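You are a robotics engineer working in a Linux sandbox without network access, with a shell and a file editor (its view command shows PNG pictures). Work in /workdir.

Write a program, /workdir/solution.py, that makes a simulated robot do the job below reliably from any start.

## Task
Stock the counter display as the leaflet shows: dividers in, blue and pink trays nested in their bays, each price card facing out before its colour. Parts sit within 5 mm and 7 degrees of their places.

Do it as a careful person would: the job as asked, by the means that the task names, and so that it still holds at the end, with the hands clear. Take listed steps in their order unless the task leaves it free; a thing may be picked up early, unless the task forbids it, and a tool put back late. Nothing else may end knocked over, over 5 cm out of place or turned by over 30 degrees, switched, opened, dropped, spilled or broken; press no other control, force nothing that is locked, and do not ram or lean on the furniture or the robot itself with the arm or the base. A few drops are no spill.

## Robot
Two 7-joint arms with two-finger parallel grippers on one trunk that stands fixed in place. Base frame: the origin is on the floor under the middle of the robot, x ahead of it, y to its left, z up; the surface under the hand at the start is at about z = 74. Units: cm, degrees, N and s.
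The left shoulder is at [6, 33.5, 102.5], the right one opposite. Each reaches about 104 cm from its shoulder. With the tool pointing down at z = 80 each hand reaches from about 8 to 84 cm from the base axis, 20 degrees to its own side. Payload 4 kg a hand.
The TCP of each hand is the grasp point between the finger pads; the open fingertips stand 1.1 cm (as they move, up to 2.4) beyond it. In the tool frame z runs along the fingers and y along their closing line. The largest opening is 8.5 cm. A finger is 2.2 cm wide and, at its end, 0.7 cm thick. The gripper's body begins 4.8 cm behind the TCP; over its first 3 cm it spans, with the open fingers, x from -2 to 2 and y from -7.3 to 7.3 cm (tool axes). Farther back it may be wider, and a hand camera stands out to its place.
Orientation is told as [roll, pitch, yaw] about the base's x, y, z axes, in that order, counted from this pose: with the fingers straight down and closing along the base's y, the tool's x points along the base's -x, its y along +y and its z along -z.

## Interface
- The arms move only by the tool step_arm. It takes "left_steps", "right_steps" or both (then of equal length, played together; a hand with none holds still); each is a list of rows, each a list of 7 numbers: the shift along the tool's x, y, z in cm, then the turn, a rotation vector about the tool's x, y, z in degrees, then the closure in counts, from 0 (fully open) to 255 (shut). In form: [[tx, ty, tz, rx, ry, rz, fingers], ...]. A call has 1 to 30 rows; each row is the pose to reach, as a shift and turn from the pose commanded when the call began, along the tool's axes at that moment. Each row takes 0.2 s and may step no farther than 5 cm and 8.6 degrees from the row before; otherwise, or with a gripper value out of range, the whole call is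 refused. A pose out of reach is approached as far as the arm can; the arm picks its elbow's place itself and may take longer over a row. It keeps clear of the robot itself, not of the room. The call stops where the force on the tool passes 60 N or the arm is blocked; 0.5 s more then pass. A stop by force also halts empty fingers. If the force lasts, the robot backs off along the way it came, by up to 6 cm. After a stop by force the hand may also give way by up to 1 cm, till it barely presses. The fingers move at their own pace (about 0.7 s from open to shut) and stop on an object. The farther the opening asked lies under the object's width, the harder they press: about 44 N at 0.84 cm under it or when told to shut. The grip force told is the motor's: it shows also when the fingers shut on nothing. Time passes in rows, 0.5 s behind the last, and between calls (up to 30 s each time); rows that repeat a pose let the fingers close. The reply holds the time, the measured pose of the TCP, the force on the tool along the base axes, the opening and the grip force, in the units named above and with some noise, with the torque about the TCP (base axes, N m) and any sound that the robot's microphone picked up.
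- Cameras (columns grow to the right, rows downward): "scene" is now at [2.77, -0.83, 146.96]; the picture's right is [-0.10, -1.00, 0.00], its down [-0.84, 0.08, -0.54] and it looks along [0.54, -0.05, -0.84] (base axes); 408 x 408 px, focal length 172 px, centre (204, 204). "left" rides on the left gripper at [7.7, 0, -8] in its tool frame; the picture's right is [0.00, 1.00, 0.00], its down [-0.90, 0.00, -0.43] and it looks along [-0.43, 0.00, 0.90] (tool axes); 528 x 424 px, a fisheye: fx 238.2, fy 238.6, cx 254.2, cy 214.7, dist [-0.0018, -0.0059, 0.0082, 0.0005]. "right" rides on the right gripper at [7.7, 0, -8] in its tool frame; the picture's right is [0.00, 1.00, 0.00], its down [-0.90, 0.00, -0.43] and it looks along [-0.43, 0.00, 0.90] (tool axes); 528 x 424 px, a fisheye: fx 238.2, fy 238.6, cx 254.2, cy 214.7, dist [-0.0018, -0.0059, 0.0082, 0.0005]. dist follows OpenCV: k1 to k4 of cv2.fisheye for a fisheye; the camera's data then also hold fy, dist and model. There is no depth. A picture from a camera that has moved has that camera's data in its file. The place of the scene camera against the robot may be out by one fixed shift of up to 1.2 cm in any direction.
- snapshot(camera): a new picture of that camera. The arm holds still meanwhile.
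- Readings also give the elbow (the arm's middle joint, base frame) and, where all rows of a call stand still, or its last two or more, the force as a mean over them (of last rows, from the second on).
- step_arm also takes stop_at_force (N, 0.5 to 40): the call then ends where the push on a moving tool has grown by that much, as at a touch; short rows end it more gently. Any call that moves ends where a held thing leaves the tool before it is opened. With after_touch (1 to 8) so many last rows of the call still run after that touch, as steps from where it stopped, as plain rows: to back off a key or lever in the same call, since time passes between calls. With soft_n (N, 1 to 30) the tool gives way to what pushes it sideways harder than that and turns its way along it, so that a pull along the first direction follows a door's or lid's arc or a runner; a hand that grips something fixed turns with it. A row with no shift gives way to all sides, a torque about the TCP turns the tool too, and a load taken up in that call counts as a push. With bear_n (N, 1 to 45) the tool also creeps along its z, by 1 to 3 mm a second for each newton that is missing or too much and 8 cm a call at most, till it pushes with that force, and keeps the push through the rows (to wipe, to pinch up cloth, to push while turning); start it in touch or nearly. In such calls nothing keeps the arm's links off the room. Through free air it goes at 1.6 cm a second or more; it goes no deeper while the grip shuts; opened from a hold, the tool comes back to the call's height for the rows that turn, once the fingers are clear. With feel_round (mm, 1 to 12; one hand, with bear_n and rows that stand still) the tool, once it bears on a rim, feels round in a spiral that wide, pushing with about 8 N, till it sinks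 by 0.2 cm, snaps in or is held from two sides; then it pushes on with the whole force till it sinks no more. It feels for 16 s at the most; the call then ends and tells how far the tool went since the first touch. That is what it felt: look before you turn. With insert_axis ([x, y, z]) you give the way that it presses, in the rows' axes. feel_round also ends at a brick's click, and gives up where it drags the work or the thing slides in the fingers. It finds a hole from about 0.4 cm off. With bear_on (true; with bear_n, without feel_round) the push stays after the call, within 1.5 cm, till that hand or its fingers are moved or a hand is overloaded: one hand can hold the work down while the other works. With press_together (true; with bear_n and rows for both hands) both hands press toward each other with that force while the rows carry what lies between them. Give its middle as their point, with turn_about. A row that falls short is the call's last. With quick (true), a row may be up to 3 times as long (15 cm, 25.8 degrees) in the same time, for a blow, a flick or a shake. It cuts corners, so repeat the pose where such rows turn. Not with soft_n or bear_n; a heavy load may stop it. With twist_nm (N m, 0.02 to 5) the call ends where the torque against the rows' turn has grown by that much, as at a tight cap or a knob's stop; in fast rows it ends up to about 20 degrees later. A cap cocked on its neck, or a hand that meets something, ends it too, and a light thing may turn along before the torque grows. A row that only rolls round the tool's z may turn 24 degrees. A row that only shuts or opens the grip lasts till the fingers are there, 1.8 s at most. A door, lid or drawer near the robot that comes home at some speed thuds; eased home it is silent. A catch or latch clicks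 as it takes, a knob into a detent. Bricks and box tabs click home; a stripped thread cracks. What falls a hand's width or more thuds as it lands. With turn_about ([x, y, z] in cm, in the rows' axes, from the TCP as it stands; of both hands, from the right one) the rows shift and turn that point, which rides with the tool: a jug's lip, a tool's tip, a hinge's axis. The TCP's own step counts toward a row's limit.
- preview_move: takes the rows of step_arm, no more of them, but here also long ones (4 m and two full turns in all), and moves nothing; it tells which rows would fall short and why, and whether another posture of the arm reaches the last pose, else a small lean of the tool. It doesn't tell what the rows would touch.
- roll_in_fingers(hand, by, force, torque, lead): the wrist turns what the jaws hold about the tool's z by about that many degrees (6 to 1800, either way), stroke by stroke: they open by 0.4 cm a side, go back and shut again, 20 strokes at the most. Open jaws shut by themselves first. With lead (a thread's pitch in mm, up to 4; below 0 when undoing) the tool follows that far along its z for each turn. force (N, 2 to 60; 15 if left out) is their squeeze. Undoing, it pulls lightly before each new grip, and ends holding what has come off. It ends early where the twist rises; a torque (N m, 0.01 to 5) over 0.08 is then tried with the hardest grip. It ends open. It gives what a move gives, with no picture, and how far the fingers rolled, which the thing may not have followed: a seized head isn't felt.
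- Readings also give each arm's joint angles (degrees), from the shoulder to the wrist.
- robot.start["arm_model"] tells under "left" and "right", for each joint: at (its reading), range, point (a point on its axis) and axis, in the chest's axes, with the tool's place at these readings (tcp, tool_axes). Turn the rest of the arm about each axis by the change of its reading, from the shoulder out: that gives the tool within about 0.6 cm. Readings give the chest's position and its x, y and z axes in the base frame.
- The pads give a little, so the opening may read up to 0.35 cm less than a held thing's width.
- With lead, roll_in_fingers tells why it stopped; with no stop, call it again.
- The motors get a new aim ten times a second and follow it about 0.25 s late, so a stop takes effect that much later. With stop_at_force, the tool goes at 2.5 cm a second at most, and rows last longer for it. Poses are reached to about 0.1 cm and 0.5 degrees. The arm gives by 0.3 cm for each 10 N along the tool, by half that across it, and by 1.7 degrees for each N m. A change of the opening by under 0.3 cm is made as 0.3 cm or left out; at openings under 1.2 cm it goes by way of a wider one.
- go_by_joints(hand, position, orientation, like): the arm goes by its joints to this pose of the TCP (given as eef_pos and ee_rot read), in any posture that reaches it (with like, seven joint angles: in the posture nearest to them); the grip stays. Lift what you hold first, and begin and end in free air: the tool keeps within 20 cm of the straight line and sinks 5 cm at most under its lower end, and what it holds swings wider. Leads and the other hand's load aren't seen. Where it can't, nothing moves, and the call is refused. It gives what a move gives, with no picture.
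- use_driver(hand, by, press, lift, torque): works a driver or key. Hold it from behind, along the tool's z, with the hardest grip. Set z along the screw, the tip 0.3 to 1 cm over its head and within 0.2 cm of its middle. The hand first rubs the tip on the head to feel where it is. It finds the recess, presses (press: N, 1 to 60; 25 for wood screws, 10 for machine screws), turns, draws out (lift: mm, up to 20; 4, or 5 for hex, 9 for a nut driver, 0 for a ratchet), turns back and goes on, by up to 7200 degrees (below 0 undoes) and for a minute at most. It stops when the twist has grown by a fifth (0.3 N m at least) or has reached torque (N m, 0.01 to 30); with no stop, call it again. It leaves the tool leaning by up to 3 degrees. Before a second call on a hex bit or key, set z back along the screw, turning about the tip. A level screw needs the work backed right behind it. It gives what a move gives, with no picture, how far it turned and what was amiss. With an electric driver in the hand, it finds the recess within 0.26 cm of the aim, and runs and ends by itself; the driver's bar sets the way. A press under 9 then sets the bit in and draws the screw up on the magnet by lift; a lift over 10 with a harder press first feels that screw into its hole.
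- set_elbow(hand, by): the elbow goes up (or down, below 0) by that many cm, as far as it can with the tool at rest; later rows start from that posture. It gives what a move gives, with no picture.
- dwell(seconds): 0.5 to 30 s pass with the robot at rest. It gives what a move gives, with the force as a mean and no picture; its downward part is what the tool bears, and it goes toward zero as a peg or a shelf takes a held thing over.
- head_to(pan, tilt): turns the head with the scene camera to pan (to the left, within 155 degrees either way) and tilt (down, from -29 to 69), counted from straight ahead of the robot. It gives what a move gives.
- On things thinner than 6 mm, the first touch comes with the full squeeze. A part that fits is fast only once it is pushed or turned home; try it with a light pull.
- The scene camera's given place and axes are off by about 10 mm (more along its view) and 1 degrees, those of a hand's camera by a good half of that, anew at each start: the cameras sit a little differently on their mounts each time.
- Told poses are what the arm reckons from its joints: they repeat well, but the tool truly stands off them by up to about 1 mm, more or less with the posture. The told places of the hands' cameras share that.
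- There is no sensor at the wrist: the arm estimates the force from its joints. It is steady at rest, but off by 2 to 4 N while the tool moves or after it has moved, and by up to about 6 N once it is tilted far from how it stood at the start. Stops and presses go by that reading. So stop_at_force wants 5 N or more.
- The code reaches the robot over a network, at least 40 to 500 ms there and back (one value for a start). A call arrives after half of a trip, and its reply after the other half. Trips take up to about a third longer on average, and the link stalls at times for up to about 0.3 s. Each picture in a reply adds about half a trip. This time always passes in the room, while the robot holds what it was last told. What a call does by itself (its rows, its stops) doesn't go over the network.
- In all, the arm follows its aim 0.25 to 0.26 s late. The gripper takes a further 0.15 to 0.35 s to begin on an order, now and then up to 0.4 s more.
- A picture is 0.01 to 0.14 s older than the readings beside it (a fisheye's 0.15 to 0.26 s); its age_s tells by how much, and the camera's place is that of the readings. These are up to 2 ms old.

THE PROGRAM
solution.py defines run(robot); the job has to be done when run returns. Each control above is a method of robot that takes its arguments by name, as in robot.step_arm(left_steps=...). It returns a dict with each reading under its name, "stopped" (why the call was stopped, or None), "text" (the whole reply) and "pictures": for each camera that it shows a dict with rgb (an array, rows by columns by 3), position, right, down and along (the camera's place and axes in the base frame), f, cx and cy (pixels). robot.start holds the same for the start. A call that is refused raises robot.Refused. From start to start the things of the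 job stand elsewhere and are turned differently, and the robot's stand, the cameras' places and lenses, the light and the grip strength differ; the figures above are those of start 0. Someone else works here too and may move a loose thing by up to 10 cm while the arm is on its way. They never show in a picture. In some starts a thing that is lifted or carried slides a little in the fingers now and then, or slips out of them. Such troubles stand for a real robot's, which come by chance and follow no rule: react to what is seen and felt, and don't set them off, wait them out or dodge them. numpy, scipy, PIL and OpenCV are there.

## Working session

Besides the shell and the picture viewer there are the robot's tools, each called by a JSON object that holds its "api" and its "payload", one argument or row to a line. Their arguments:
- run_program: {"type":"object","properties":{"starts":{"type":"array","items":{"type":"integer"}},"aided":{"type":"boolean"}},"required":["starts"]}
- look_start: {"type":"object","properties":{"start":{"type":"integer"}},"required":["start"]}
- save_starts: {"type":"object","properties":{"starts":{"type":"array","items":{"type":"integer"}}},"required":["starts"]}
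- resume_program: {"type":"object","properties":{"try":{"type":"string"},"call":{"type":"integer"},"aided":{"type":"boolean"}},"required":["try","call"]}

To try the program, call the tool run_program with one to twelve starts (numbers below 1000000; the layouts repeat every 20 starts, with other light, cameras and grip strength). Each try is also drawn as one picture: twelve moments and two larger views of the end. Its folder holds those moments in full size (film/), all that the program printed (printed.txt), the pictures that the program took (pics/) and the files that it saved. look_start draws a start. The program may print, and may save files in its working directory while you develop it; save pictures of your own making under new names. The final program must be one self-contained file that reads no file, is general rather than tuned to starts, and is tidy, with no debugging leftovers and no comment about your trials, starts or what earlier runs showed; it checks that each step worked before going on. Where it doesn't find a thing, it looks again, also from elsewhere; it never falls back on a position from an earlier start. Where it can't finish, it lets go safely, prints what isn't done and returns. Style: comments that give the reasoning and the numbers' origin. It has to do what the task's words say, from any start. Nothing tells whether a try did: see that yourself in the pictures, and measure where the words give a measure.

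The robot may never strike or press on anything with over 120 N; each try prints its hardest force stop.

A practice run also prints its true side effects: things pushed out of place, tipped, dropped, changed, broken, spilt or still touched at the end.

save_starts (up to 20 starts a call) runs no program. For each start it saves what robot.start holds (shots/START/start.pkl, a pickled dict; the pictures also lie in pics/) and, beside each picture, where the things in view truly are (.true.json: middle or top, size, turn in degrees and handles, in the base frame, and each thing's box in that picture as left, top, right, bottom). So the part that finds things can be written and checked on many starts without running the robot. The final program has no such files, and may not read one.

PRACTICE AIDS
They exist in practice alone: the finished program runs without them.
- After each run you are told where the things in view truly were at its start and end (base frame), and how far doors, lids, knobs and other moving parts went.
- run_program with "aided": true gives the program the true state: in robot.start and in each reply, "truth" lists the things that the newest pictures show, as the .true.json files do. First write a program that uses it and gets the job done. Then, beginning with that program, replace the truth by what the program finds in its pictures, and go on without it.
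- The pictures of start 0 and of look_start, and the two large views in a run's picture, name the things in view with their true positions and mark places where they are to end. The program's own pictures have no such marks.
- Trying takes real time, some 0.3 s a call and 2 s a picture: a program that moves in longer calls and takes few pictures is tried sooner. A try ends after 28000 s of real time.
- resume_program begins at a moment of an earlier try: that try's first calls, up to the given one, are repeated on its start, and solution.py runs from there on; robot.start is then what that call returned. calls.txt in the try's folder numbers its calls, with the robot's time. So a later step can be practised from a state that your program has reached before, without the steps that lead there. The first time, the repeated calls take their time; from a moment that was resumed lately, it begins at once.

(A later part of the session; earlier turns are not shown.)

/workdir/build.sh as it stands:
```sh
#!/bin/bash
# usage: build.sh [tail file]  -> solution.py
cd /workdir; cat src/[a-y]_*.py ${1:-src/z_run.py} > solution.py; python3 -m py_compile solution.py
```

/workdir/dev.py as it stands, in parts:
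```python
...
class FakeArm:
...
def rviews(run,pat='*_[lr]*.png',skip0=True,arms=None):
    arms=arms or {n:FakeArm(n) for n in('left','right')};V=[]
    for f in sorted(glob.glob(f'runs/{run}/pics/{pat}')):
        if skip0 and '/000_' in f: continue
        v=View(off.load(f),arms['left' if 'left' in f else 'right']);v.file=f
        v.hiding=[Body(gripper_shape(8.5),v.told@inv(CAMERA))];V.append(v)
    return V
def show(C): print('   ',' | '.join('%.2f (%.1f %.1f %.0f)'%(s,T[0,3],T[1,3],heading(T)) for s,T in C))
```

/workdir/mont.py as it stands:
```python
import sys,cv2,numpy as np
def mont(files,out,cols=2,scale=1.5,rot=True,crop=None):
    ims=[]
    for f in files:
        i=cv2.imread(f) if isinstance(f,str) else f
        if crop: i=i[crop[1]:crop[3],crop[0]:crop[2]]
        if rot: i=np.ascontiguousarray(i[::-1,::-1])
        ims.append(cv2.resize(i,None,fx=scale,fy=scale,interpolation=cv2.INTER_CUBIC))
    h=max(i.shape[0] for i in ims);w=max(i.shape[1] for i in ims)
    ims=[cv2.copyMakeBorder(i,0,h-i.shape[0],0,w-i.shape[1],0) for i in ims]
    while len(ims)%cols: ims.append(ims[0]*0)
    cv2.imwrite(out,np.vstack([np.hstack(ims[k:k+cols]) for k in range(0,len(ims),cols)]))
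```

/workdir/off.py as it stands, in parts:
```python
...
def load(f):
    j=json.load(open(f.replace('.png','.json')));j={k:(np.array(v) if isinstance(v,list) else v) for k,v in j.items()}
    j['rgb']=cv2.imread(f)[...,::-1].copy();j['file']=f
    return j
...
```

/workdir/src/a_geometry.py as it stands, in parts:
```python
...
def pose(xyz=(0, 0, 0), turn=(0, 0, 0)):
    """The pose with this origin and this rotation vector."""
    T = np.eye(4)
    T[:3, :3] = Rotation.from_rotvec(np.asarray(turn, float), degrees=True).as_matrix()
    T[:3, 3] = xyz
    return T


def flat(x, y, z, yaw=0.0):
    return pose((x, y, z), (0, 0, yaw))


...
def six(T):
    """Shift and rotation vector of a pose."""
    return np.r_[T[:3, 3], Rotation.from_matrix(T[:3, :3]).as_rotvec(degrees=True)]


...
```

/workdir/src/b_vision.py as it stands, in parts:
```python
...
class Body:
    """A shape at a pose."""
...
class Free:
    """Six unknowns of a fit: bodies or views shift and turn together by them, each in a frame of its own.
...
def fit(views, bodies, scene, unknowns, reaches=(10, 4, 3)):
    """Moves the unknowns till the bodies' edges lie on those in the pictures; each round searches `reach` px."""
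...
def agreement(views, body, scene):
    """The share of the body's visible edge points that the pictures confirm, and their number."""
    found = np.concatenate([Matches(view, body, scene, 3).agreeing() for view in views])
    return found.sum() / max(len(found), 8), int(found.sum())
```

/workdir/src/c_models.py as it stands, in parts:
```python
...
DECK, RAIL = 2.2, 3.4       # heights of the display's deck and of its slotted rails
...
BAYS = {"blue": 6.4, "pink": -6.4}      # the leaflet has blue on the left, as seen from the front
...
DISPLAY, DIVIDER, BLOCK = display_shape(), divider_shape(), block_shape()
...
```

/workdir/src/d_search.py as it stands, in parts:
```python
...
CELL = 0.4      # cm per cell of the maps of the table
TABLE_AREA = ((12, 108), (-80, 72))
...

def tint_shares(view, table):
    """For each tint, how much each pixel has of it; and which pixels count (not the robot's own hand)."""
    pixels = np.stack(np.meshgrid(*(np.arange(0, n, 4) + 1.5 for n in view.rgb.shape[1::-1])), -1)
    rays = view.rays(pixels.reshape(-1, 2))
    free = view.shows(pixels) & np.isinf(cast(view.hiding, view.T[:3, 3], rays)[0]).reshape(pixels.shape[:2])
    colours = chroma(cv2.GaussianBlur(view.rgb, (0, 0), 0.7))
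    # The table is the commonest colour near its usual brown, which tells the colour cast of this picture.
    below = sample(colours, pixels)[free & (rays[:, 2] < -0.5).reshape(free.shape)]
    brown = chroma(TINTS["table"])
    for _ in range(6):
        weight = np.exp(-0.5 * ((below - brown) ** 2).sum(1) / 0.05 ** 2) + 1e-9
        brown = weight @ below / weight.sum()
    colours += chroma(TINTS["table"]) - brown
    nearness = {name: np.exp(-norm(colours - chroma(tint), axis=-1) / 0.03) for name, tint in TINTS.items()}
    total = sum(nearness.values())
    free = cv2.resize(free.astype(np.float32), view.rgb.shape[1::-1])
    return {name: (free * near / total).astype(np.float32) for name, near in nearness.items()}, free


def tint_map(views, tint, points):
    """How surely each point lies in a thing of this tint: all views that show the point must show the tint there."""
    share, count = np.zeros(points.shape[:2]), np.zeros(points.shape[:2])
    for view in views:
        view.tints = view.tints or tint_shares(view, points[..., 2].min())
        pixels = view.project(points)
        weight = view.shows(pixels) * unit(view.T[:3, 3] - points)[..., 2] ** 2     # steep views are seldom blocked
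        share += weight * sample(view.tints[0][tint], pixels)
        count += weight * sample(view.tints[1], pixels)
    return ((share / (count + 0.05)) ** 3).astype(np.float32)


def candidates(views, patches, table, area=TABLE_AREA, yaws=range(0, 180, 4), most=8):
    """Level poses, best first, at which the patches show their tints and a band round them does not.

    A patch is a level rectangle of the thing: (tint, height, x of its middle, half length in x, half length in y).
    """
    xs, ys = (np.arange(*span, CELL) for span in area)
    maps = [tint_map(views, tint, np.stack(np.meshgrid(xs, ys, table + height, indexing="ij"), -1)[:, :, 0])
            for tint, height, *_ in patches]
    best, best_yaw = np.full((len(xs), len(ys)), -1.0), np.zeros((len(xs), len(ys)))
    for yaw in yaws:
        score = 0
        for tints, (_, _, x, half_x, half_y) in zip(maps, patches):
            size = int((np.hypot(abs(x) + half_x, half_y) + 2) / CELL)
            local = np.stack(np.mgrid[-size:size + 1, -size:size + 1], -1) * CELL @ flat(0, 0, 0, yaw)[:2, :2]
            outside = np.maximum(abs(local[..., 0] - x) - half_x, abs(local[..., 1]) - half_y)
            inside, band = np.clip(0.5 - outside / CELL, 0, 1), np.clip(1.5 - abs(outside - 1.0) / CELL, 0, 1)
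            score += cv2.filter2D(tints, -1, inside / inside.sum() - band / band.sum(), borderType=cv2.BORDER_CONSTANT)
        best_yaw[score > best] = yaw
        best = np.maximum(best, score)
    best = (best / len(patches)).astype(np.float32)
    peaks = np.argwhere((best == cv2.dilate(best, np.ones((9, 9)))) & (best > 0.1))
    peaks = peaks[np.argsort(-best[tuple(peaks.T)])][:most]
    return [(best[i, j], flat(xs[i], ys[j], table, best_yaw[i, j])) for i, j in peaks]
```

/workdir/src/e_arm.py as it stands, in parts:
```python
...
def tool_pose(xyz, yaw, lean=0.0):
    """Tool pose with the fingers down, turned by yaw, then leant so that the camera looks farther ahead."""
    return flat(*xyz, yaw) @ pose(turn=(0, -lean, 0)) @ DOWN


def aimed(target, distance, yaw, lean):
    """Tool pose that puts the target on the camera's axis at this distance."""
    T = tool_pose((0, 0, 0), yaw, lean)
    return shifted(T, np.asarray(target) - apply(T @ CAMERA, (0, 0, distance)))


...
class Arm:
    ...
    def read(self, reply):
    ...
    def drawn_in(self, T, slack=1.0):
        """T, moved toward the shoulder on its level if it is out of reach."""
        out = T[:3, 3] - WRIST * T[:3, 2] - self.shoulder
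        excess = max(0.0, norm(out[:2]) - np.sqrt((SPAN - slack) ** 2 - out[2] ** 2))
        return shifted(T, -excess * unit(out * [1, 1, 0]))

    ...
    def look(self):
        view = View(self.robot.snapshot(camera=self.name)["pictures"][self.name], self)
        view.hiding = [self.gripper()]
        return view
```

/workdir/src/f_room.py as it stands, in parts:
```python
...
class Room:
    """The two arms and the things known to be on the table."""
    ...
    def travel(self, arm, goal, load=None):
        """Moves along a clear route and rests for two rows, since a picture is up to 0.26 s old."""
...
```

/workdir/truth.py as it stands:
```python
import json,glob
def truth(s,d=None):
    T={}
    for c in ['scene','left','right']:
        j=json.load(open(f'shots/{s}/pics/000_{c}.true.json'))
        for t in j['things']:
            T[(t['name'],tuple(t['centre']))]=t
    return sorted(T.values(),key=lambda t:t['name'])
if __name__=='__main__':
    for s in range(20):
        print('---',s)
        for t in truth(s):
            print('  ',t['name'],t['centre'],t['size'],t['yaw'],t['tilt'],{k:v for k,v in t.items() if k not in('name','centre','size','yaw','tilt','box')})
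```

View /workdir/v/a.png

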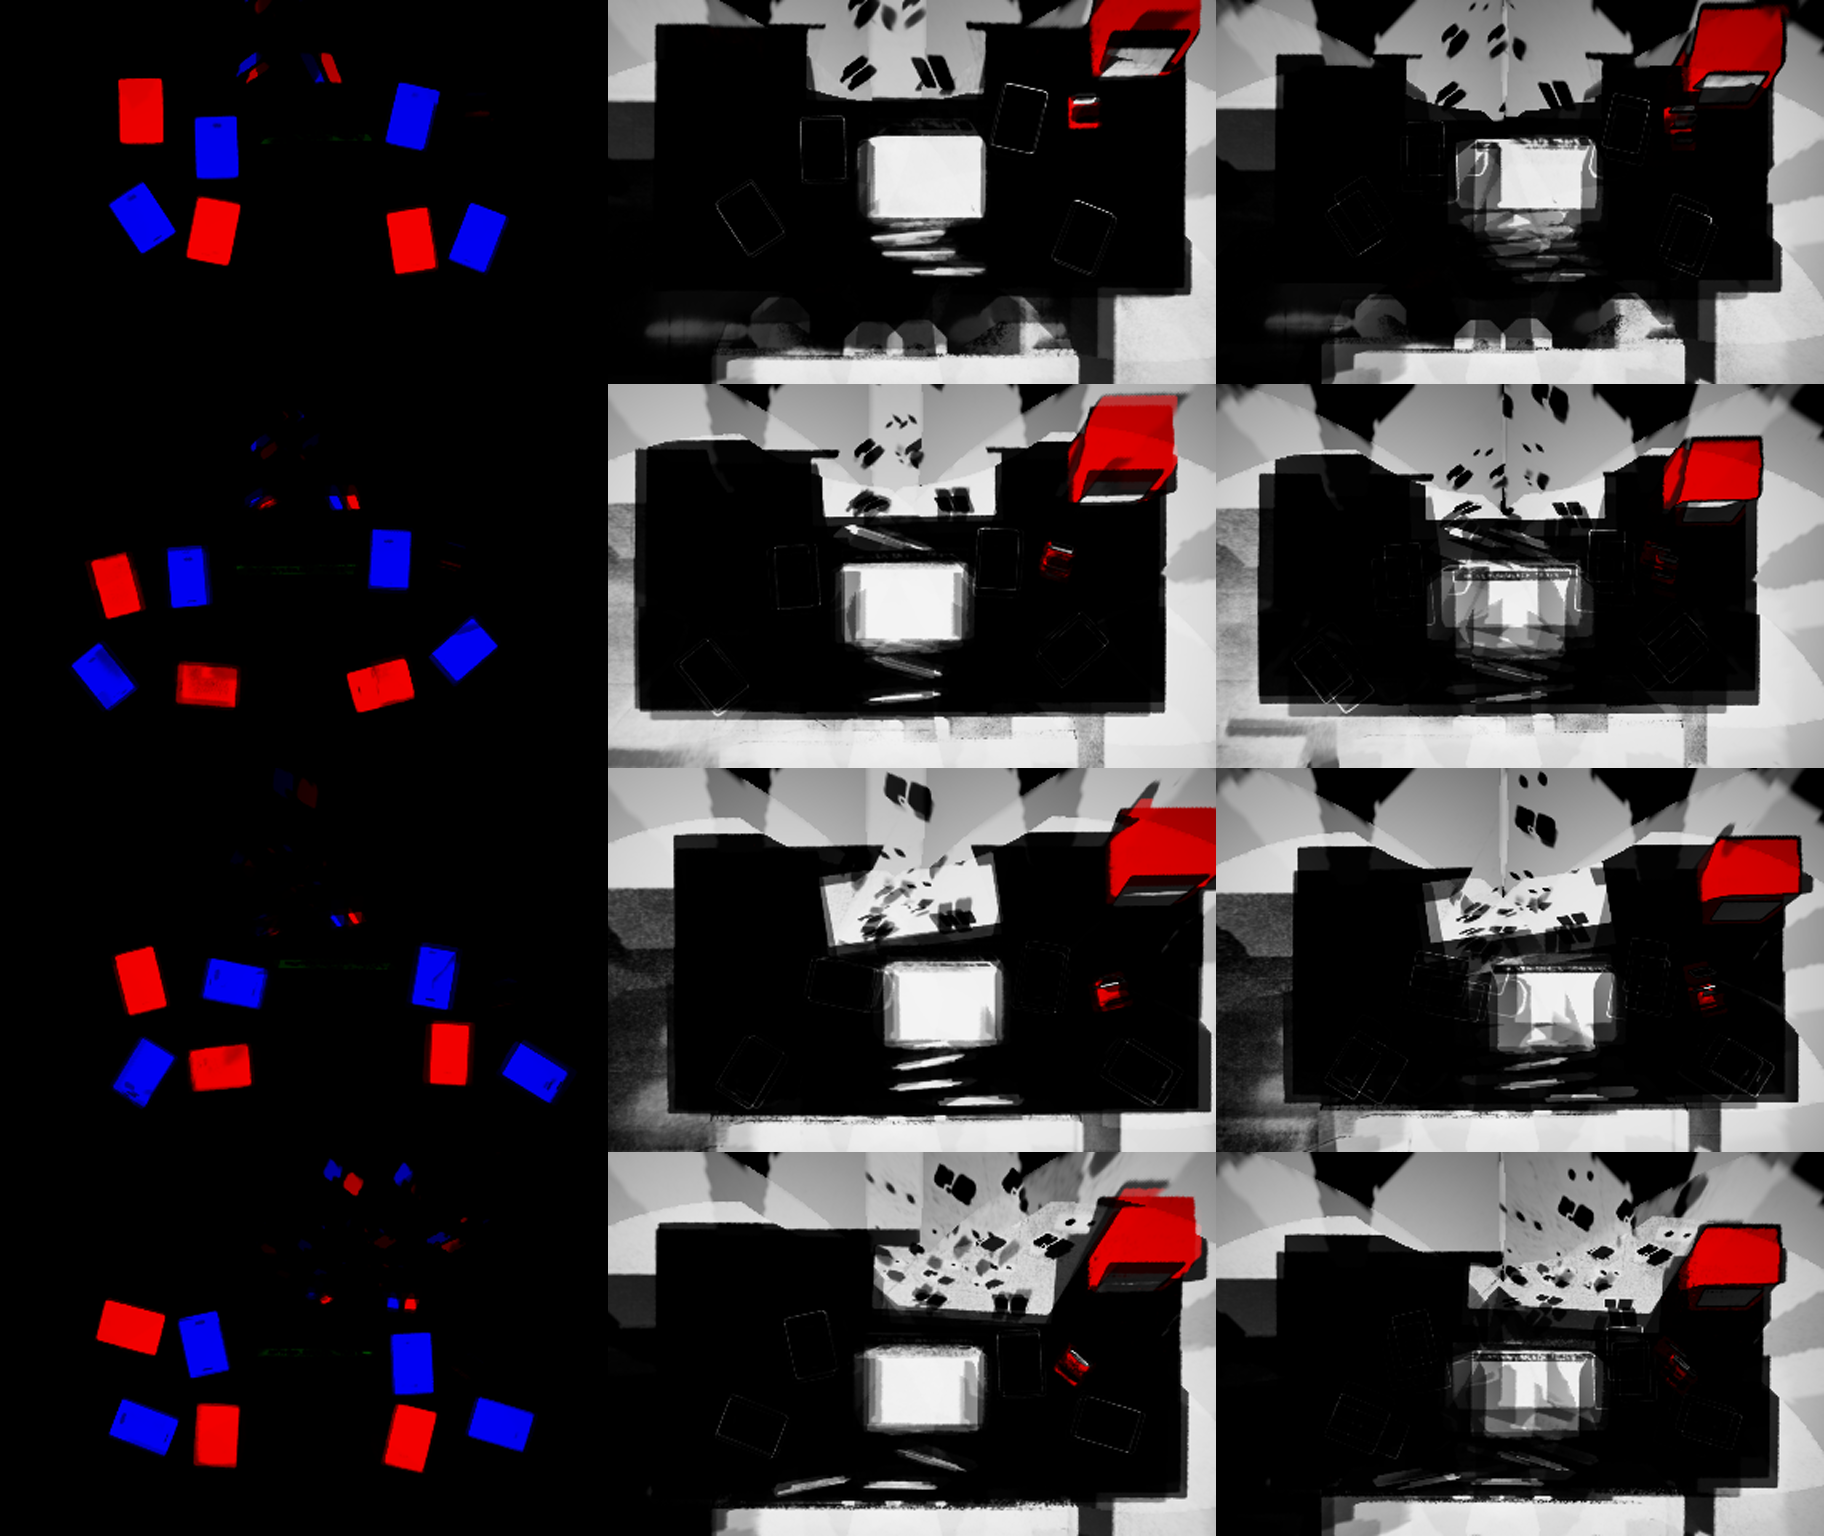

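```bash
cd /workdir; sed -i 's/def tint_shares(view, table):/def tint_shares(view):/; s/tint_shares(view, points\[..., 2\].min())/tint_shares(view)/' src/d_search.py
cat > tail_survey.py <<'EOF'


STEADY = [0.04] * 3 + [0.05] * 3

def calibrate(room, display, views, reaches):
    mounts = [Free([0.6] * 3 + [0.7] * 3, [v for v in views if v.arm is arm]) for arm in room.arms]
    for arm, mount in zip(room.arms, mounts):
        mount.value = six(arm.mount)
    fit(views, [display], room.bodies, [*mounts, Free([1.5, 1.5, 0.3, 0.01, 0.01, 4], [display]), *(Free(STEADY, [v]) for v in views)], reaches)
    for arm, mount in zip(room.arms, mounts):
        arm.mount = pose(mount.value[:3], mount.value[3:])
    for v in views:
        v.T = v.told @ v.arm.mount

def run(robot):
    import pickle
    np.set_printoptions(precision=2, suppress=True)
    room = Room(robot); views = []
    for arm in room.arms:
        for x, y, yaw in ((30, 16, 90), (55, 42, 35), (62, 30, 160), (32, 45, 180)):
            room.travel(arm, tool_pose((x, y * arm.side, 108), yaw * arm.side)); views.append(arm.look())
    C = candidates(views, [("grey", DECK, 0, 9.8, 14.5)], room.table, yaws=range(-88, 89, 4))
    display = Body(DISPLAY, C[0][1], "display"); room.bodies.append(display)
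    calibrate(room, display, views, (12, 6, 3))
    print([round(c[0], 2) for c in C[:3]], six(display.T), agreement(views, display, []), [six(a.mount) for a in room.arms])
    D = display.T[:3, 3]
    for arm in room.arms:
        room.travel(arm, aimed((D[0] - 4, D[1], 77), 34, 270 * arm.side, 25)); views.append(arm.look())
        for yaw in (290, 200, 110, 20):
            room.travel(arm, arm.drawn_in(tool_pose((D[0] - 2, D[1], 92), yaw * arm.side), 2)); views.append(arm.look())
        room.travel(arm, tool_pose((32, 45 * arm.side, 108), 120 * arm.side))
    calibrate(room, display, views, (8, 4, 3))
    print(six(display.T), agreement(views, display, []), [six(a.mount) for a in room.arms])
    pickle.dump((display.T, {a.name: a.mount for a in room.arms}), open('cal.pkl', 'wb'))
EOF
./build.sh tail_survey.py
```

```text
(no output)
```

{"api": "run_program", "payload": {
  "starts": [0,13,19,7,9]
}}

```text
start 0: the program ran to its end; ended at 86 s after 38 calls; force stops 0; side effects: none; picture: runs/008_start0/film.png
truly, at the start (base frame, cm): shelf divider middle [39.9, -13.1, 76.5], turned -90.0 degrees; shelf divider middle [44.5, -5.4, 76.5], turned -89.0 degrees; shelf divider middle [48.9, -2.7, 76.5], turned -85.0 degrees; snack tray middle [70.6, 18.1, 75.9], turned 92.0 degrees; snack tray middle [48.3, -47.3, 75.9], turned 69.0 degrees; snack tray middle [53.1, 36.3, 75.9], turned 124.0 degrees; snack tray middle [78.3, -30.6, 75.9], turned -102.0 degrees; snack tray middle [50.0, 18.9, 75.9], turned -101.0 degrees; snack tray middle [47.5, -30.8, 75.9], turned -81.0 degrees; snack tray middle [79.6, 36.7, 75.9], turned 91.0 degrees; price card middle [82.5, -46.9, 77.1], turned -88.0 degrees; price card middle [77.5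, -47.0, 77.1], turned -88.0 degrees; counter display middle [62.7, -7.0, 79.0], turned -90.0 degrees
truly, at the end (base frame, cm): shelf divider middle [39.9, -13.1, 76.5], turned -90.0 degrees; shelf divider middle [44.5, -5.4, 76.5], turned -89.0 degrees; shelf divider middle [48.9, -2.7, 76.5], turned -85.0 degrees; snack tray middle [70.6, 18.1, 75.9], turned 92.0 degrees; snack tray middle [48.3, -47.3, 75.9], turned 69.0 degrees; snack tray middle [53.1, 36.3, 75.9], turned 124.0 degrees; snack tray middle [78.3, -30.6, 75.9], turned -102.0 degrees; snack tray middle [50.0, 18.9, 75.9], turned -101.0 degrees; snack tray middle [47.5, -30.8, 75.9], turned -81.0 degrees; snack tray middle [79.6, 36.7, 75.9], turned 91.0 degrees; price card middle [82.5, -46.9, 77.1], turned -88.0 degrees; price card middle [77.5, -47.0, 77.1], turned -88.0 degrees
[np.float32(0.69), np.float32(0.54), np.float32(0.51)] [62.95 -6.99 74.16  0.   -0.    0.14] (np.float64(0.8230163196398425), 2925) [array([-0.1 ,  0.12,  0.59, -0.01,  0.27, -0.22]), array([-0.39, -0.52, -0.08, -0.41, -0.06, -0.49])]
[62.94 -6.97 73.92 -0.   -0.01  0.08] (np.float64(0.8355631892966914), 9243) [array([-0.17,  0.06,  0.87,  0.05,  0.31, -0.2 ]), array([-0.44, -0.52,  0.26, -0.19,  0.  , -0.47])]

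start 13: the program ran to its end; ended at 98 s after 39 calls; force stops 0; side effects: none; picture: runs/008_start13/film.png
truly, at the start (base frame, cm): shelf divider middle [29.7, -1.5, 76.5], turned -85.0 degrees; shelf divider middle [37.8, -1.9, 76.5], turned -104.0 degrees; shelf divider middle [70.0, 2.4, 76.5], turned 72.0 degrees; snack tray middle [60.1, 25.0, 75.9], turned -85.0 degrees; snack tray middle [41.3, -44.4, 75.9], turned -138.0 degrees; snack tray middle [34.9, 46.3, 75.9], turned -51.0 degrees; snack tray middle [64.4, -25.2, 75.9], turned -93.0 degrees; snack tray middle [32.7, 20.5, 75.9], turned 176.0 degrees; snack tray middle [32.6, -23.1, 75.9], turned 15.0 degrees; snack tray middle [57.8, 42.9, 75.9], turned 105.0 degrees; price card middle [67.1, -41.4, 77.1], turned -105.0 degrees; price card middle [62.3, -40.1, 77.1], turned -105.0 degrees; counter display middle [52.7, -2.0, 79.0], turned -90.0 degrees
truly, at the end (base frame, cm): shelf divider middle [29.7, -1.5, 76.5], turned -85.0 degrees; shelf divider middle [37.8, -1.9, 76.5], turned -104.0 degrees; shelf divider middle [70.0, 2.4, 76.5], turned 72.0 degrees; snack tray middle [60.1, 25.0, 75.9], turned -85.0 degrees; snack tray middle [41.3, -44.4, 75.9], turned -138.0 degrees; snack tray middle [34.9, 46.3, 75.9], turned -51.0 degrees; snack tray middle [64.4, -25.2, 75.9], turned -93.0 degrees; snack tray middle [32.7, 20.5, 75.9], turned 176.0 degrees; snack tray middle [32.6, -23.1, 75.9], turned 15.0 degrees; snack tray middle [57.8, 42.9, 75.9], turned 105.0 degrees; price card middle [67.1, -41.4, 77.1], turned -105.0 degrees; price card middle [62.3, -40.1, 77.1], turned -105.0 degrees
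[np.float32(0.78), np.float32(0.51), np.float32(0.47)] [53.   -1.96 73.71 -0.   -0.    0.09] (np.float64(0.8444673716791333), 3274) [array([-0.42, -0.16, -0.2 ,  0.07, -0.57, -0.23]), array([ 0.41, -0.13, -1.3 ,  0.18, -0.23, -0.42])]
[52.96 -1.96 74.02 -0.   -0.01  0.05] (np.float64(0.8630899770196218), 9765) [array([-0.46, -0.05, -0.45,  0.08, -0.55, -0.17]), array([ 0.32, -0.02, -1.51,  0.19, -0.15, -0.41])]

start 19: the program ran to its end; ended at 100 s after 38 calls; force stops 0; side effects: none; picture: runs/008_start19/film.png
truly, at the start (base frame, cm): shelf divider middle [23.2, -21.1, 76.5], turned 91.0 degrees; shelf divider middle [27.6, -8.2, 76.5], turned -85.0 degrees; shelf divider middle [33.7, -8.9, 76.5], turned -80.0 degrees; snack tray middle [53.3, 13.2, 75.9], turned 168.0 degrees; snack tray middle [31.1, -61.9, 75.9], turned -32.0 degrees; snack tray middle [31.3, 36.0, 75.9], turned 58.0 degrees; snack tray middle [54.8, -36.8, 75.9], turned -100.0 degrees; snack tray middle [32.3, 16.6, 75.9], turned -174.0 degrees; snack tray middle [35.9, -40.5, 75.9], turned -93.0 degrees; snack tray middle [54.2, 36.6, 75.9], turned -76.0 degrees; price card middle [53.4, -53.3, 77.1], turned -77.0 degrees; price card middle [48.5, -54.5, 77.1], turned -77.0 degrees; counter display middle [47.7, -12.0, 79.0], turned -90.0 degrees; ticket block middle [50.9, -53.9, 75.0], turned -77.0 degrees; leaflet middle [74.7, -4.4, 87.3], turned -82.0 degrees
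truly, at the end (base frame, cm): shelf divider middle [23.2, -21.1, 76.5], turned 91.0 degrees; shelf divider middle [27.6, -8.2, 76.5], turned -85.0 degrees; shelf divider middle [33.7, -8.9, 76.5], turned -80.0 degrees; snack tray middle [53.3, 13.2, 75.9], turned 168.0 degrees; snack tray middle [31.1, -61.9, 75.9], turned -32.0 degrees; snack tray middle [31.3, 36.0, 75.9], turned 58.0 degrees; snack tray middle [54.8, -36.8, 75.9], turned -100.0 degrees; snack tray middle [32.3, 16.6, 75.9], turned -174.0 degrees; snack tray middle [35.9, -40.5, 75.9], turned -93.0 degrees; snack tray middle [54.2, 36.6, 75.9], turned -76.0 degrees; price card middle [53.4, -53.3, 77.1], turned -77.0 degrees; price card middle [48.5, -54.5, 77.1], turned -77.0 degrees; ticket block middle [50.9, -53.9, 75.0], turned -77.0 degrees
[np.float32(0.78), np.float32(0.53), np.float32(0.49)] [ 48.09 -11.95  74.1    0.    -0.     0.06] (np.float64(0.8354991139988187), 2829) [array([ 0.32, -0.52, -0.02, -1.12,  0.29,  0.1 ]), array([-0.27,  0.34,  0.39, -0.37, -0.63, -0.16])]
[ 48.05 -11.96  74.03   0.    -0.01   0.04] (np.float64(0.8593880777457453), 9241) [array([ 0.35, -0.42,  0.16, -0.88,  0.28,  0.1 ]), array([-0.36,  0.32,  0.53, -0.33, -0.53, -0.14])]

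start 7: the program ran to its end; ended at 88 s after 38 calls; force stops 0; side effects: none; picture: runs/008_start7/film.png
truly, at the start (base frame, cm): shelf divider middle [22.2, -2.4, 76.5], turned 75.0 degrees; shelf divider middle [28.7, -14.9, 76.5], turned -89.0 degrees; shelf divider middle [34.2, -20.8, 76.5], turned -92.0 degrees; snack tray middle [61.0, 6.0, 75.9], turned -104.0 degrees; snack tray middle [42.5, -61.0, 75.9], turned 81.0 degrees; snack tray middle [37.9, 23.3, 75.9], turned 5.0 degrees; snack tray middle [50.0, -40.7, 75.9], turned -79.0 degrees; snack tray middle [35.8, 5.7, 75.9], turned -97.0 degrees; snack tray middle [31.1, -40.9, 75.9], turned -90.0 degrees; snack tray middle [66.1, 25.2, 75.9], turned -102.0 degrees; price card middle [62.0, -56.1, 77.1], turned -77.0 degrees; price card middle [57.1, -57.2, 77.1], turned -77.0 degrees; counter display middle [47.7, -17.0, 79.0], turned -90.0 degrees; leaflet middle [79.5, -26.5, 87.3], turned -89.0 degrees; ticket block middle [59.5, -56.6, 75.0], turned -77.0 degrees
truly, at the end (base frame, cm): shelf divider middle [22.2, -2.4, 76.5], turned 75.0 degrees; shelf divider middle [28.7, -14.9, 76.5], turned -89.0 degrees; shelf divider middle [34.2, -20.8, 76.5], turned -92.0 degrees; snack tray middle [61.0, 6.0, 75.9], turned -104.0 degrees; snack tray middle [42.5, -61.0, 75.9], turned 81.0 degrees; snack tray middle [37.9, 23.3, 75.9], turned 5.0 degrees; snack tray middle [50.0, -40.7, 75.9], turned -79.0 degrees; snack tray middle [35.8, 5.7, 75.9], turned -97.0 degrees; snack tray middle [31.1, -40.9, 75.9], turned -90.0 degrees; snack tray middle [66.1, 25.2, 75.9], turned -102.0 degrees; price card middle [62.0, -56.1, 77.1], turned -77.0 degrees; price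 card middle [57.1, -57.2, 77.1], turned -77.0 degrees; ticket block middle [59.5, -56.6, 75.0], turned -77.0 degrees
[np.float32(0.77), np.float32(0.54), np.float32(0.53)] [ 47.97 -16.98  73.84   0.    -0.     0.06] (np.float64(0.8287691844718628), 2754) [array([-0.49,  0.32, -0.36,  0.06, -0.19, -0.07]), array([-0.02, -0.03, -0.24, -0.45,  0.34,  0.11])]
[ 47.95 -17.01  74.1   -0.    -0.01   0.02] (np.float64(0.8484253808055322), 9079) [array([-0.54,  0.48, -0.52,  0.27, -0.12, -0.01]), array([-0.07,  0.06, -0.43, -0.45,  0.37,  0.14])]

start 9: the program ran to its end; ended at 96 s after 38 calls; force stops 0; side effects: none; picture: runs/008_start9/film.png
truly, at the start (base frame, cm): shelf divider middle [38.9, -15.4, 76.5], turned -93.0 degrees; shelf divider middle [44.7, -6.1, 76.5], turned -93.0 degrees; shelf divider middle [49.0, -6.9, 76.5], turned -92.0 degrees; snack tray middle [69.8, 19.7, 75.9], turned 173.0 degrees; snack tray middle [45.3, -50.0, 75.9], turned -27.0 degrees; snack tray middle [51.9, 39.7, 75.9], turned 116.0 degrees; snack tray middle [72.9, -31.4, 75.9], turned -96.0 degrees; snack tray middle [43.1, 16.5, 75.9], turned -11.0 degrees; snack tray middle [51.3, -33.5, 75.9], turned -88.0 degrees; snack tray middle [83.1, 41.5, 75.9], turned 22.0 degrees; price card middle [63.7, -47.4, 77.1], turned -119.0 degrees; price card middle [59.4, -44.9, 77.1], turned -119.0 degrees; counter display middle [62.7, -7.0, 79.0], turned -90.0 degrees; ticket block middle [61.6, -46.1, 75.0], turned -119.0 degrees
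truly, at the end (base frame, cm): shelf divider middle [38.9, -15.4, 76.5], turned -93.0 degrees; shelf divider middle [44.7, -6.1, 76.5], turned -93.0 degrees; shelf divider middle [49.0, -6.9, 76.5], turned -92.0 degrees; snack tray middle [69.8, 19.7, 75.9], turned 173.0 degrees; snack tray middle [45.3, -50.0, 75.9], turned -27.0 degrees; snack tray middle [51.9, 39.7, 75.9], turned 116.0 degrees; snack tray middle [72.9, -31.4, 75.9], turned -96.0 degrees; snack tray middle [43.1, 16.5, 75.9], turned -11.0 degrees; snack tray middle [51.3, -33.5, 75.9], turned -88.0 degrees; snack tray middle [83.1, 41.5, 75.9], turned 22.0 degrees; price card middle [63.7, -47.4, 77.1], turned -119.0 degrees; price card middle [59.4, -44.9, 77.1], turned -119.0 degrees; ticket block middle [61.6, -46.1, 75.0], turned -119.0 degrees
[np.float32(0.7), np.float32(0.52), np.float32(0.5)] [63.05 -7.06 74.    0.   -0.    0.1 ] (np.float64(0.8418504572350726), 3130) [array([-0.63, -0.57,  0.36,  0.07, -0.22,  0.23]), array([ 0.74,  0.03, -0.6 ,  0.01, -0.36,  0.65])]
[63.01 -7.04 73.83 -0.01 -0.01  0.06] (np.float64(0.8414912280701754), 9593) [array([-0.6 , -0.62,  0.6 ,  0.09, -0.28,  0.23]), array([ 0.66,  0.04, -0.34,  0.14, -0.26,  0.66])]
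```

```bash
cd /workdir; cat >> dev.py <<'EOF'
def cviews(run):
    DT,M=pickle.load(open(f'runs/{run}/cal.pkl','rb'));arms={n:FakeArm(n) for n in M}
    for n in M: arms[n].mount=M[n]
    return rviews(run,arms=arms),Body(DISPLAY,DT,'display')
EOF
cat > t13.py <<'EOF'
from dev import *
for s in(0,13,19,7,9):
    V,d=cviews(f'008_start{s}');z=d.T[2,3]
    print(s,[(t['name'][:7],t['centre'][:2],t['yaw']) for t in truth(s) if t['name'][:5] in('shelf','leafl','price')])
    t=time.time()
    show(candidates(V,[("grey",4.7,0,9,.3),("grey",.2,0,7.5,.9)],z,yaws=range(0,180,3),most=7));print(time.time()-t)
    show(candidates(V,[("wood",2,0,3.8,3.8)],z,yaws=range(0,90,6),most=4))
    show(candidates(V,[("wood",11,0,7,9.5)],z,yaws=range(-45,45,6),most=3))
    show(candidates(V,[("grey",0.3,5,5,21)],z,yaws=range(-30,31,2),most=5))
    for c in BAYS: show(candidates(V,[(c,5,0,.25,2.8)],z,yaws=range(0,180,6),most=8))
EOF
python3 t13.py
```

```text
0 [('price c', [82.5, -46.9], -88.0), ('price c', [77.5, -47.0], -88.0), ('shelf d', [39.9, -13.1], -90.0), ('shelf d', [44.5, -5.4], -89.0), ('shelf d', [48.9, -2.7], -85.0)]
    0.65 (40.0 -13.2 90) | 0.64 (48.8 -2.4 96) | 0.59 (44.4 -5.6 90) | 0.42 (12.8 -38.0 90) | 0.42 (44.8 -79.2 0) | 0.42 (49.2 -79.2 0) | 0.41 (19.6 -79.2 0)
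1.1819531917572021
    0.45 (104.0 -73.2 0) | 0.43 (103.6 -53.6 84) | 0.33 (94.4 -50.4 36) | 0.30 (79.2 -46.4 0)
    0.52 (95.6 -58.4 3)
    0.47 (97.6 0.0 0) | 0.47 (12.0 -25.2 0) | 0.44 (12.0 15.6 0) | 0.43 (12.0 -1.6 0) | 0.43 (12.0 -5.6 0)
    0.54 (88.4 -7.6 102) | 0.53 (48.4 31.2 36) | 0.50 (63.6 16.0 6) | 0.50 (46.0 -41.6 72) | 0.50 (53.6 -44.4 66) | 0.48 (42.8 -43.2 156) | 0.48 (71.6 -27.2 162) | 0.47 (55.2 -47.6 168)
    0.54 (88.8 -12.0 96) | 0.50 (72.0 34.4 6) | 0.49 (74.4 32.0 84) | 0.49 (82.8 32.0 96) | 0.49 (54.0 -27.6 12) | 0.47 (51.2 -26.0 96) | 0.46 (54.4 -30.8 6) | 0.46 (88.0 8.8 36)
13 [('price c', [67.1, -41.4], -105.0), ('price c', [62.3, -40.1], -105.0), ('shelf d', [29.7, -1.5], -85.0), ('shelf d', [37.8, -1.9], -104.0), ('shelf d', [70.0, 2.4], 72.0)]
    0.75 (37.6 -2.4 75) | 0.73 (29.6 -1.6 96) | 0.46 (70.0 2.8 72) | 0.41 (12.8 -3.2 90) | 0.41 (19.6 -79.2 0) | 0.41 (12.8 3.6 90) | 0.40 (12.8 29.2 90)
1.0837528705596924
    0.39 (90.8 -47.6 0) | 0.25 (101.2 -53.6 60) | 0.25 (64.0 -40.0 72) | 0.25 (90.8 -67.2 72)
    0.61 (85.6 -49.6 3) | 0.57 (86.0 -53.6 3)
    0.62 (97.6 50.4 0) | 0.59 (97.6 44.0 0) | 0.57 (97.6 33.2 0) | 0.56 (97.6 26.8 0) | 0.53 (12.4 -0.4 0)
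    0.60 (79.2 8.0 36) | 0.52 (38.4 -38.0 126) | 0.51 (70.0 -23.6 174) | 0.51 (31.2 40.4 42) | 0.50 (34.4 40.0 126) | 0.50 (41.6 -38.0 48) | 0.49 (35.6 -40.4 138) | 0.48 (64.0 21.2 96)
    0.59 (78.0 5.6 18) | 0.48 (79.2 -16.0 72) | 0.46 (62.8 39.2 108) | 0.46 (51.6 39.2 18) | 0.45 (38.4 -26.0 12) | 0.45 (62.4 -40.0 162) | 0.44 (54.4 37.6 102) | 0.42 (29.2 16.4 174)
19 [('leaflet', [74.7, -4.4], -82.0), ('price c', [53.4, -53.3], -77.0), ('price c', [48.5, -54.5], -77.0), ('shelf d', [23.2, -21.1], 91.0), ('shelf d', [27.6, -8.2], -85.0), ('shelf d', [33.7, -8.9], -80.0)]
    0.70 (33.6 -8.4 99) | 0.67 (27.6 -8.0 96) | 0.55 (23.2 -21.2 90) | 0.41 (12.8 -38.4 90) | 0.41 (12.8 -4.8 90) | 0.41 (12.8 -2.0 90) | 0.40 (12.8 -21.6 90)
1.083178997039795
    0.42 (85.2 -76.4 0) | 0.37 (50.8 -53.2 12) | 0.35 (79.6 -56.4 18) | 0.34 (84.8 -57.2 78)
    0.58 (81.6 -63.6 3) | 0.55 (81.2 -60.0 3)
    0.50 (12.0 -58.8 0) | 0.48 (12.0 25.2 0) | 0.47 (12.0 12.0 0) | 0.47 (12.0 14.0 0) | 0.41 (12.0 -25.2 0)
    0.51 (36.4 30.8 144) | 0.50 (33.6 -54.4 60) | 0.49 (33.2 30.4 60) | 0.48 (26.0 34.8 54) | 0.47 (36.8 -56.4 54) | 0.47 (30.4 -55.2 144) | 0.46 (56.0 8.0 162) | 0.46 (60.8 -35.6 174)
    0.49 (43.2 -38.8 0) | 0.49 (50.8 31.2 102) | 0.49 (40.8 -36.0 84) | 0.47 (32.4 -35.6 90) | 0.47 (59.2 33.2 102) | 0.46 (30.0 -38.0 174) | 0.46 (42.8 -41.6 174) | 0.45 (66.4 2.8 18)
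7 [('leaflet', [79.5, -26.5], -89.0), ('price c', [62.0, -56.1], -77.0), ('price c', [57.1, -57.2], -77.0), ('shelf d', [22.2, -2.4], 75.0), ('shelf d', [28.7, -14.9], -89.0), ('shelf d', [34.2, -20.8], -92.0)]
    0.67 (34.0 -20.8 90) | 0.64 (28.8 -14.8 90) | 0.56 (22.0 -3.2 75) | 0.41 (12.8 -38.4 90) | 0.41 (12.8 -9.2 90) | 0.40 (12.8 -24.4 90) | 0.40 (12.8 -34.8 90)
1.0701501369476318
    0.44 (79.6 -60.0 48) | 0.42 (84.8 -76.4 0) | 0.39 (59.2 -56.0 12) | 0.31 (96.0 -76.4 0)
    0.54 (81.2 -64.0 -3) | 0.54 (81.2 -68.4 3)
    0.45 (12.0 -25.2 0) | 0.44 (12.0 -1.2 0) | 0.44 (12.0 -6.4 0) | 0.44 (12.0 6.8 0) | 0.42 (12.0 -20.0 0)
    0.55 (56.0 -37.6 12) | 0.51 (39.2 -55.2 84) | 0.50 (47.2 -56.4 78) | 0.50 (72.4 -34.4 36) | 0.50 (72.8 -14.8 18) | 0.49 (56.4 -40.8 6) | 0.49 (43.2 -39.6 12) | 0.48 (53.2 -35.6 96)
    0.56 (71.6 -17.6 18) | 0.55 (72.4 -38.8 42) | 0.50 (68.8 20.0 78) | 0.50 (38.4 -38.8 0) | 0.50 (60.4 22.0 72) | 0.49 (42.8 5.6 174) | 0.48 (71.6 21.6 162) | 0.47 (42.4 2.4 174)
9 [('price c', [63.7, -47.4], -119.0), ('price c', [59.4, -44.9], -119.0), ('shelf d', [38.9, -15.4], -93.0), ('shelf d', [44.7, -6.1], -93.0), ('shelf d', [49.0, -6.9], -92.0)]
    0.68 (38.8 -15.6 87) | 0.65 (49.2 -6.8 87) | 0.63 (44.8 -6.0 87) | 0.44 (48.0 -79.2 0) | 0.43 (12.8 -38.4 90) | 0.40 (12.8 33.2 90) | 0.40 (12.8 -5.2 90)
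1.102628469467163
    0.44 (103.6 -54.8 0) | 0.38 (100.0 -51.2 54) | 0.32 (94.0 -50.8 30) | 0.30 (104.0 -73.6 0)
    0.45 (95.6 -58.8 3) | 0.40 (94.8 -52.8 9)
    0.52 (12.0 25.2 0) | 0.51 (12.0 16.8 0) | 0.48 (97.2 -5.2 0) | 0.47 (12.0 7.2 0) | 0.46 (12.0 -26.0 0)
    0.60 (87.6 -13.2 90) | 0.50 (46.8 35.2 24) | 0.50 (46.8 -43.2 66) | 0.49 (43.6 -44.0 150) | 0.49 (66.0 -28.8 174) | 0.49 (50.0 -44.8 60) | 0.48 (88.4 6.4 54) | 0.48 (78.4 -30.0 174)
    0.59 (88.0 -17.6 84) | 0.49 (47.2 -29.2 96) | 0.49 (58.0 -31.2 6) | 0.48 (79.6 35.2 24) | 0.48 (82.8 34.0 108) | 0.48 (55.6 -29.2 84) | 0.46 (86.8 3.2 36) | 0.45 (45.2 -31.6 0)
```

```bash
cd /workdir; python3 - <<'EOF'
s=open('src/d_search.py').read()
a=s.index('def candidates')
s=s[:a]+'''def candidates(views, patches, table, yaws, area=TABLE_AREA, most=8):
    """Level poses, best first, at which the patches show their tints and the strips beside them do not.

    A patch is a level rectangle of the thing: (tint, height, x of its middle, half length in x, half length in y).
    The strip beyond +x is left out: what lies behind a tall thing is not seen.
    """
    xs, ys = (np.arange(*span, CELL) for span in area)
    maps = [tint_map(views, tint, np.stack(np.meshgrid(xs, ys, table + height, indexing="ij"), -1)[:, :, 0])
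            for tint, height, *_ in patches]
    best, best_yaw = np.full((len(xs), len(ys)), -1.0), np.zeros((len(xs), len(ys)))
    for yaw in yaws:
        score = 0
        for tints, (_, _, x, half_x, half_y) in zip(maps, patches):
            size = int((np.hypot(abs(x) + half_x, half_y) + 2.5) / CELL)
            local = np.stack(np.mgrid[-size:size + 1, -size:size + 1], -1) * CELL @ flat(0, 0, 0, yaw)[:2, :2]

            def mean(middle, halves):
                kernel = np.clip(0.5 + (halves - abs(local - middle)).min(-1) / CELL, 0, 1)
                return cv2.filter2D(tints, -1, kernel / kernel.sum(), borderType=cv2.BORDER_REPLICATE)

            strips = [mean((x, side * (half_y + 1.1)), (half_x, 0.5)) for side in (-1, 1)]
            score += mean((x, 0), (half_x, half_y)) - np.max([*strips, mean((x - half_x - 1.1, 0), (0.5, half_y))], 0)
        best_yaw[score > best] = yaw
        best = np.maximum(best, score)
    best = (best / len(patches)).astype(np.float32)
    peaks = np.argwhere((best == cv2.dilate(best, np.ones((9, 9)))) & (best > 0.08))
    peaks = peaks[np.argsort(-best[tuple(peaks.T)])][:most]
    return [(best[i, j], flat(xs[i], ys[j], table, best_yaw[i, j])) for i, j in peaks]
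'''
s=s.replace('''    total = sum(nearness.values())
''','''    total = sum(nearness.values())
    nearness["print"] = total - nearness["table"] - nearness["wood"]
''')
open('src/d_search.py','w').write(s)
EOF
cat > t13.py <<'EOF'
from dev import *
for s in(0,13,19,7,9):
    V,d=cviews(f'008_start{s}');z=d.T[2,3]
    print(s,[(t['name'][:7],t['centre'][:2],t['yaw']) for t in truth(s) if t['name'][:5] in('shelf','leafl','price')])
    t=time.time()
    show(candidates(V,[("grey",4.7,0,9,.3),("grey",.2,0,7.5,.9)],z,yaws=range(0,180,3),most=5));print(time.time()-t)
    show(candidates(V,[("wood",2,0,3.8,3.8)],z,yaws=range(-45,45,6),most=3))
    show(candidates(V,[("wood",11,0,7,9.5)],z,yaws=range(-45,45,6),most=3))
    show(candidates(V,[("print",0.3,4,4,21)],z,yaws=range(-30,31,2),most=3))
    show(candidates(V[:8],[("grey",DECK,0,9.8,14.5)],z,yaws=range(-88,89,4),most=3))
EOF
python3 t13.py
```

```text
0 [('price c', [82.5, -46.9], -88.0), ('price c', [77.5, -47.0], -88.0), ('shelf d', [39.9, -13.1], -90.0), ('shelf d', [44.5, -5.4], -89.0), ('shelf d', [48.9, -2.7], -85.0)]
    0.55 (40.0 -13.2 90) | 0.50 (44.4 -5.6 90) | 0.49 (48.8 -2.8 96) | 0.26 (88.0 -12.4 84) | 0.20 (88.0 -9.6 75)
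2.963117837905884
    0.42 (94.4 -49.6 -39) | 0.29 (78.8 -46.4 -3) | 0.28 (102.0 -54.0 -9)
    0.47 (94.8 -58.0 -9) | 0.30 (91.6 -61.6 39)
    0.65 (86.8 0.8 -2) | 0.52 (52.4 -8.4 2) | 0.44 (52.8 -4.4 -6)
    0.84 (62.4 -7.2 0) | 0.74 (57.6 -7.2 4) | 0.70 (62.0 -2.4 -88)
13 [('price c', [67.1, -41.4], -105.0), ('price c', [62.3, -40.1], -105.0), ('shelf d', [29.7, -1.5], -85.0), ('shelf d', [37.8, -1.9], -104.0), ('shelf d', [70.0, 2.4], 72.0)]
    0.64 (37.6 -2.8 75) | 0.57 (29.6 -1.6 96) | 0.32 (69.2 0.4 72) | 0.21 (80.4 -54.4 96) | 0.19 (78.4 -16.4 96)
3.0711004734039307
    0.46 (87.6 -45.6 -45) | 0.45 (84.8 -45.2 -39) | 0.28 (89.6 -67.6 27)
    0.49 (82.4 -46.8 -45) | 0.36 (81.6 -56.4 39)
    0.85 (76.4 -3.6 2) | 0.63 (42.4 -6.0 0) | 0.63 (42.4 1.6 0)
    0.89 (52.4 -2.0 0) | 0.68 (56.0 -7.2 88) | 0.66 (49.6 -6.4 88)
19 [('leaflet', [74.7, -4.4], -82.0), ('price c', [53.4, -53.3], -77.0), ('price c', [48.5, -54.5], -77.0), ('shelf d', [23.2, -21.1], 91.0), ('shelf d', [27.6, -8.2], -85.0), ('shelf d', [33.7, -8.9], -80.0)]
    0.59 (34.0 -9.6 99) | 0.46 (27.6 -8.4 96) | 0.34 (23.2 -21.6 90) | 0.16 (68.8 -18.4 102) | 0.13 (72.8 -22.4 159)
2.986603260040283
    0.52 (80.0 -55.2 -39) | 0.35 (50.8 -53.2 9) | 0.13 (85.6 -74.4 39)
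    0.47 (78.0 -57.2 -45) | 0.33 (78.0 -66.0 39)
    0.82 (65.6 -6.0 8) | 0.63 (37.6 -13.2 0) | 0.50 (41.2 4.0 -30)
    0.86 (47.2 -12.0 0) | 0.74 (42.8 -12.4 4) | 0.71 (46.4 -7.2 -88)
7 [('leaflet', [79.5, -26.5], -89.0), ('price c', [62.0, -56.1], -77.0), ('price c', [57.1, -57.2], -77.0), ('shelf d', [22.2, -2.4], 75.0), ('shelf d', [28.7, -14.9], -89.0), ('shelf d', [34.2, -20.8], -92.0)]
    0.50 (34.0 -21.6 90) | 0.42 (28.8 -14.8 90) | 0.38 (21.6 -4.4 75) | 0.14 (72.0 -41.2 102) | 0.13 (74.4 -8.4 54)
2.918372631072998
    0.58 (79.6 -60.4 -45) | 0.38 (59.2 -55.6 15) | 0.22 (84.8 -68.0 -39)
    0.45 (77.2 -62.8 -39) | 0.36 (76.8 -70.4 39)
    0.58 (36.8 -10.8 2) | 0.57 (70.0 -26.8 -4) | 0.47 (38.0 -28.4 16)
    0.85 (47.2 -17.2 0) | 0.79 (43.2 -16.8 -4) | 0.73 (46.4 -21.6 88)
9 [('price c', [63.7, -47.4], -119.0), ('price c', [59.4, -44.9], -119.0), ('shelf d', [38.9, -15.4], -93.0), ('shelf d', [44.7, -6.1], -93.0), ('shelf d', [49.0, -6.9], -92.0)]
    0.58 (38.8 -15.6 87) | 0.52 (49.2 -6.8 87) | 0.49 (44.8 -6.0 87) | 0.25 (87.2 -18.4 87) | 0.21 (87.2 -15.6 78)
3.0133254528045654
    0.43 (96.8 -50.0 -39) | 0.42 (98.8 -50.8 -45) | 0.42 (93.6 -49.6 -27)
    0.34 (89.2 -52.4 -33) | 0.32 (93.6 -57.6 -33) | 0.28 (90.8 -62.4 39)
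    0.66 (85.2 -5.2 0) | 0.61 (52.4 -5.6 0) | 0.49 (41.2 -42.4 -16)
    0.88 (62.4 -6.8 0) | 0.73 (57.6 -6.8 -4) | 0.69 (62.0 -11.6 88)
```

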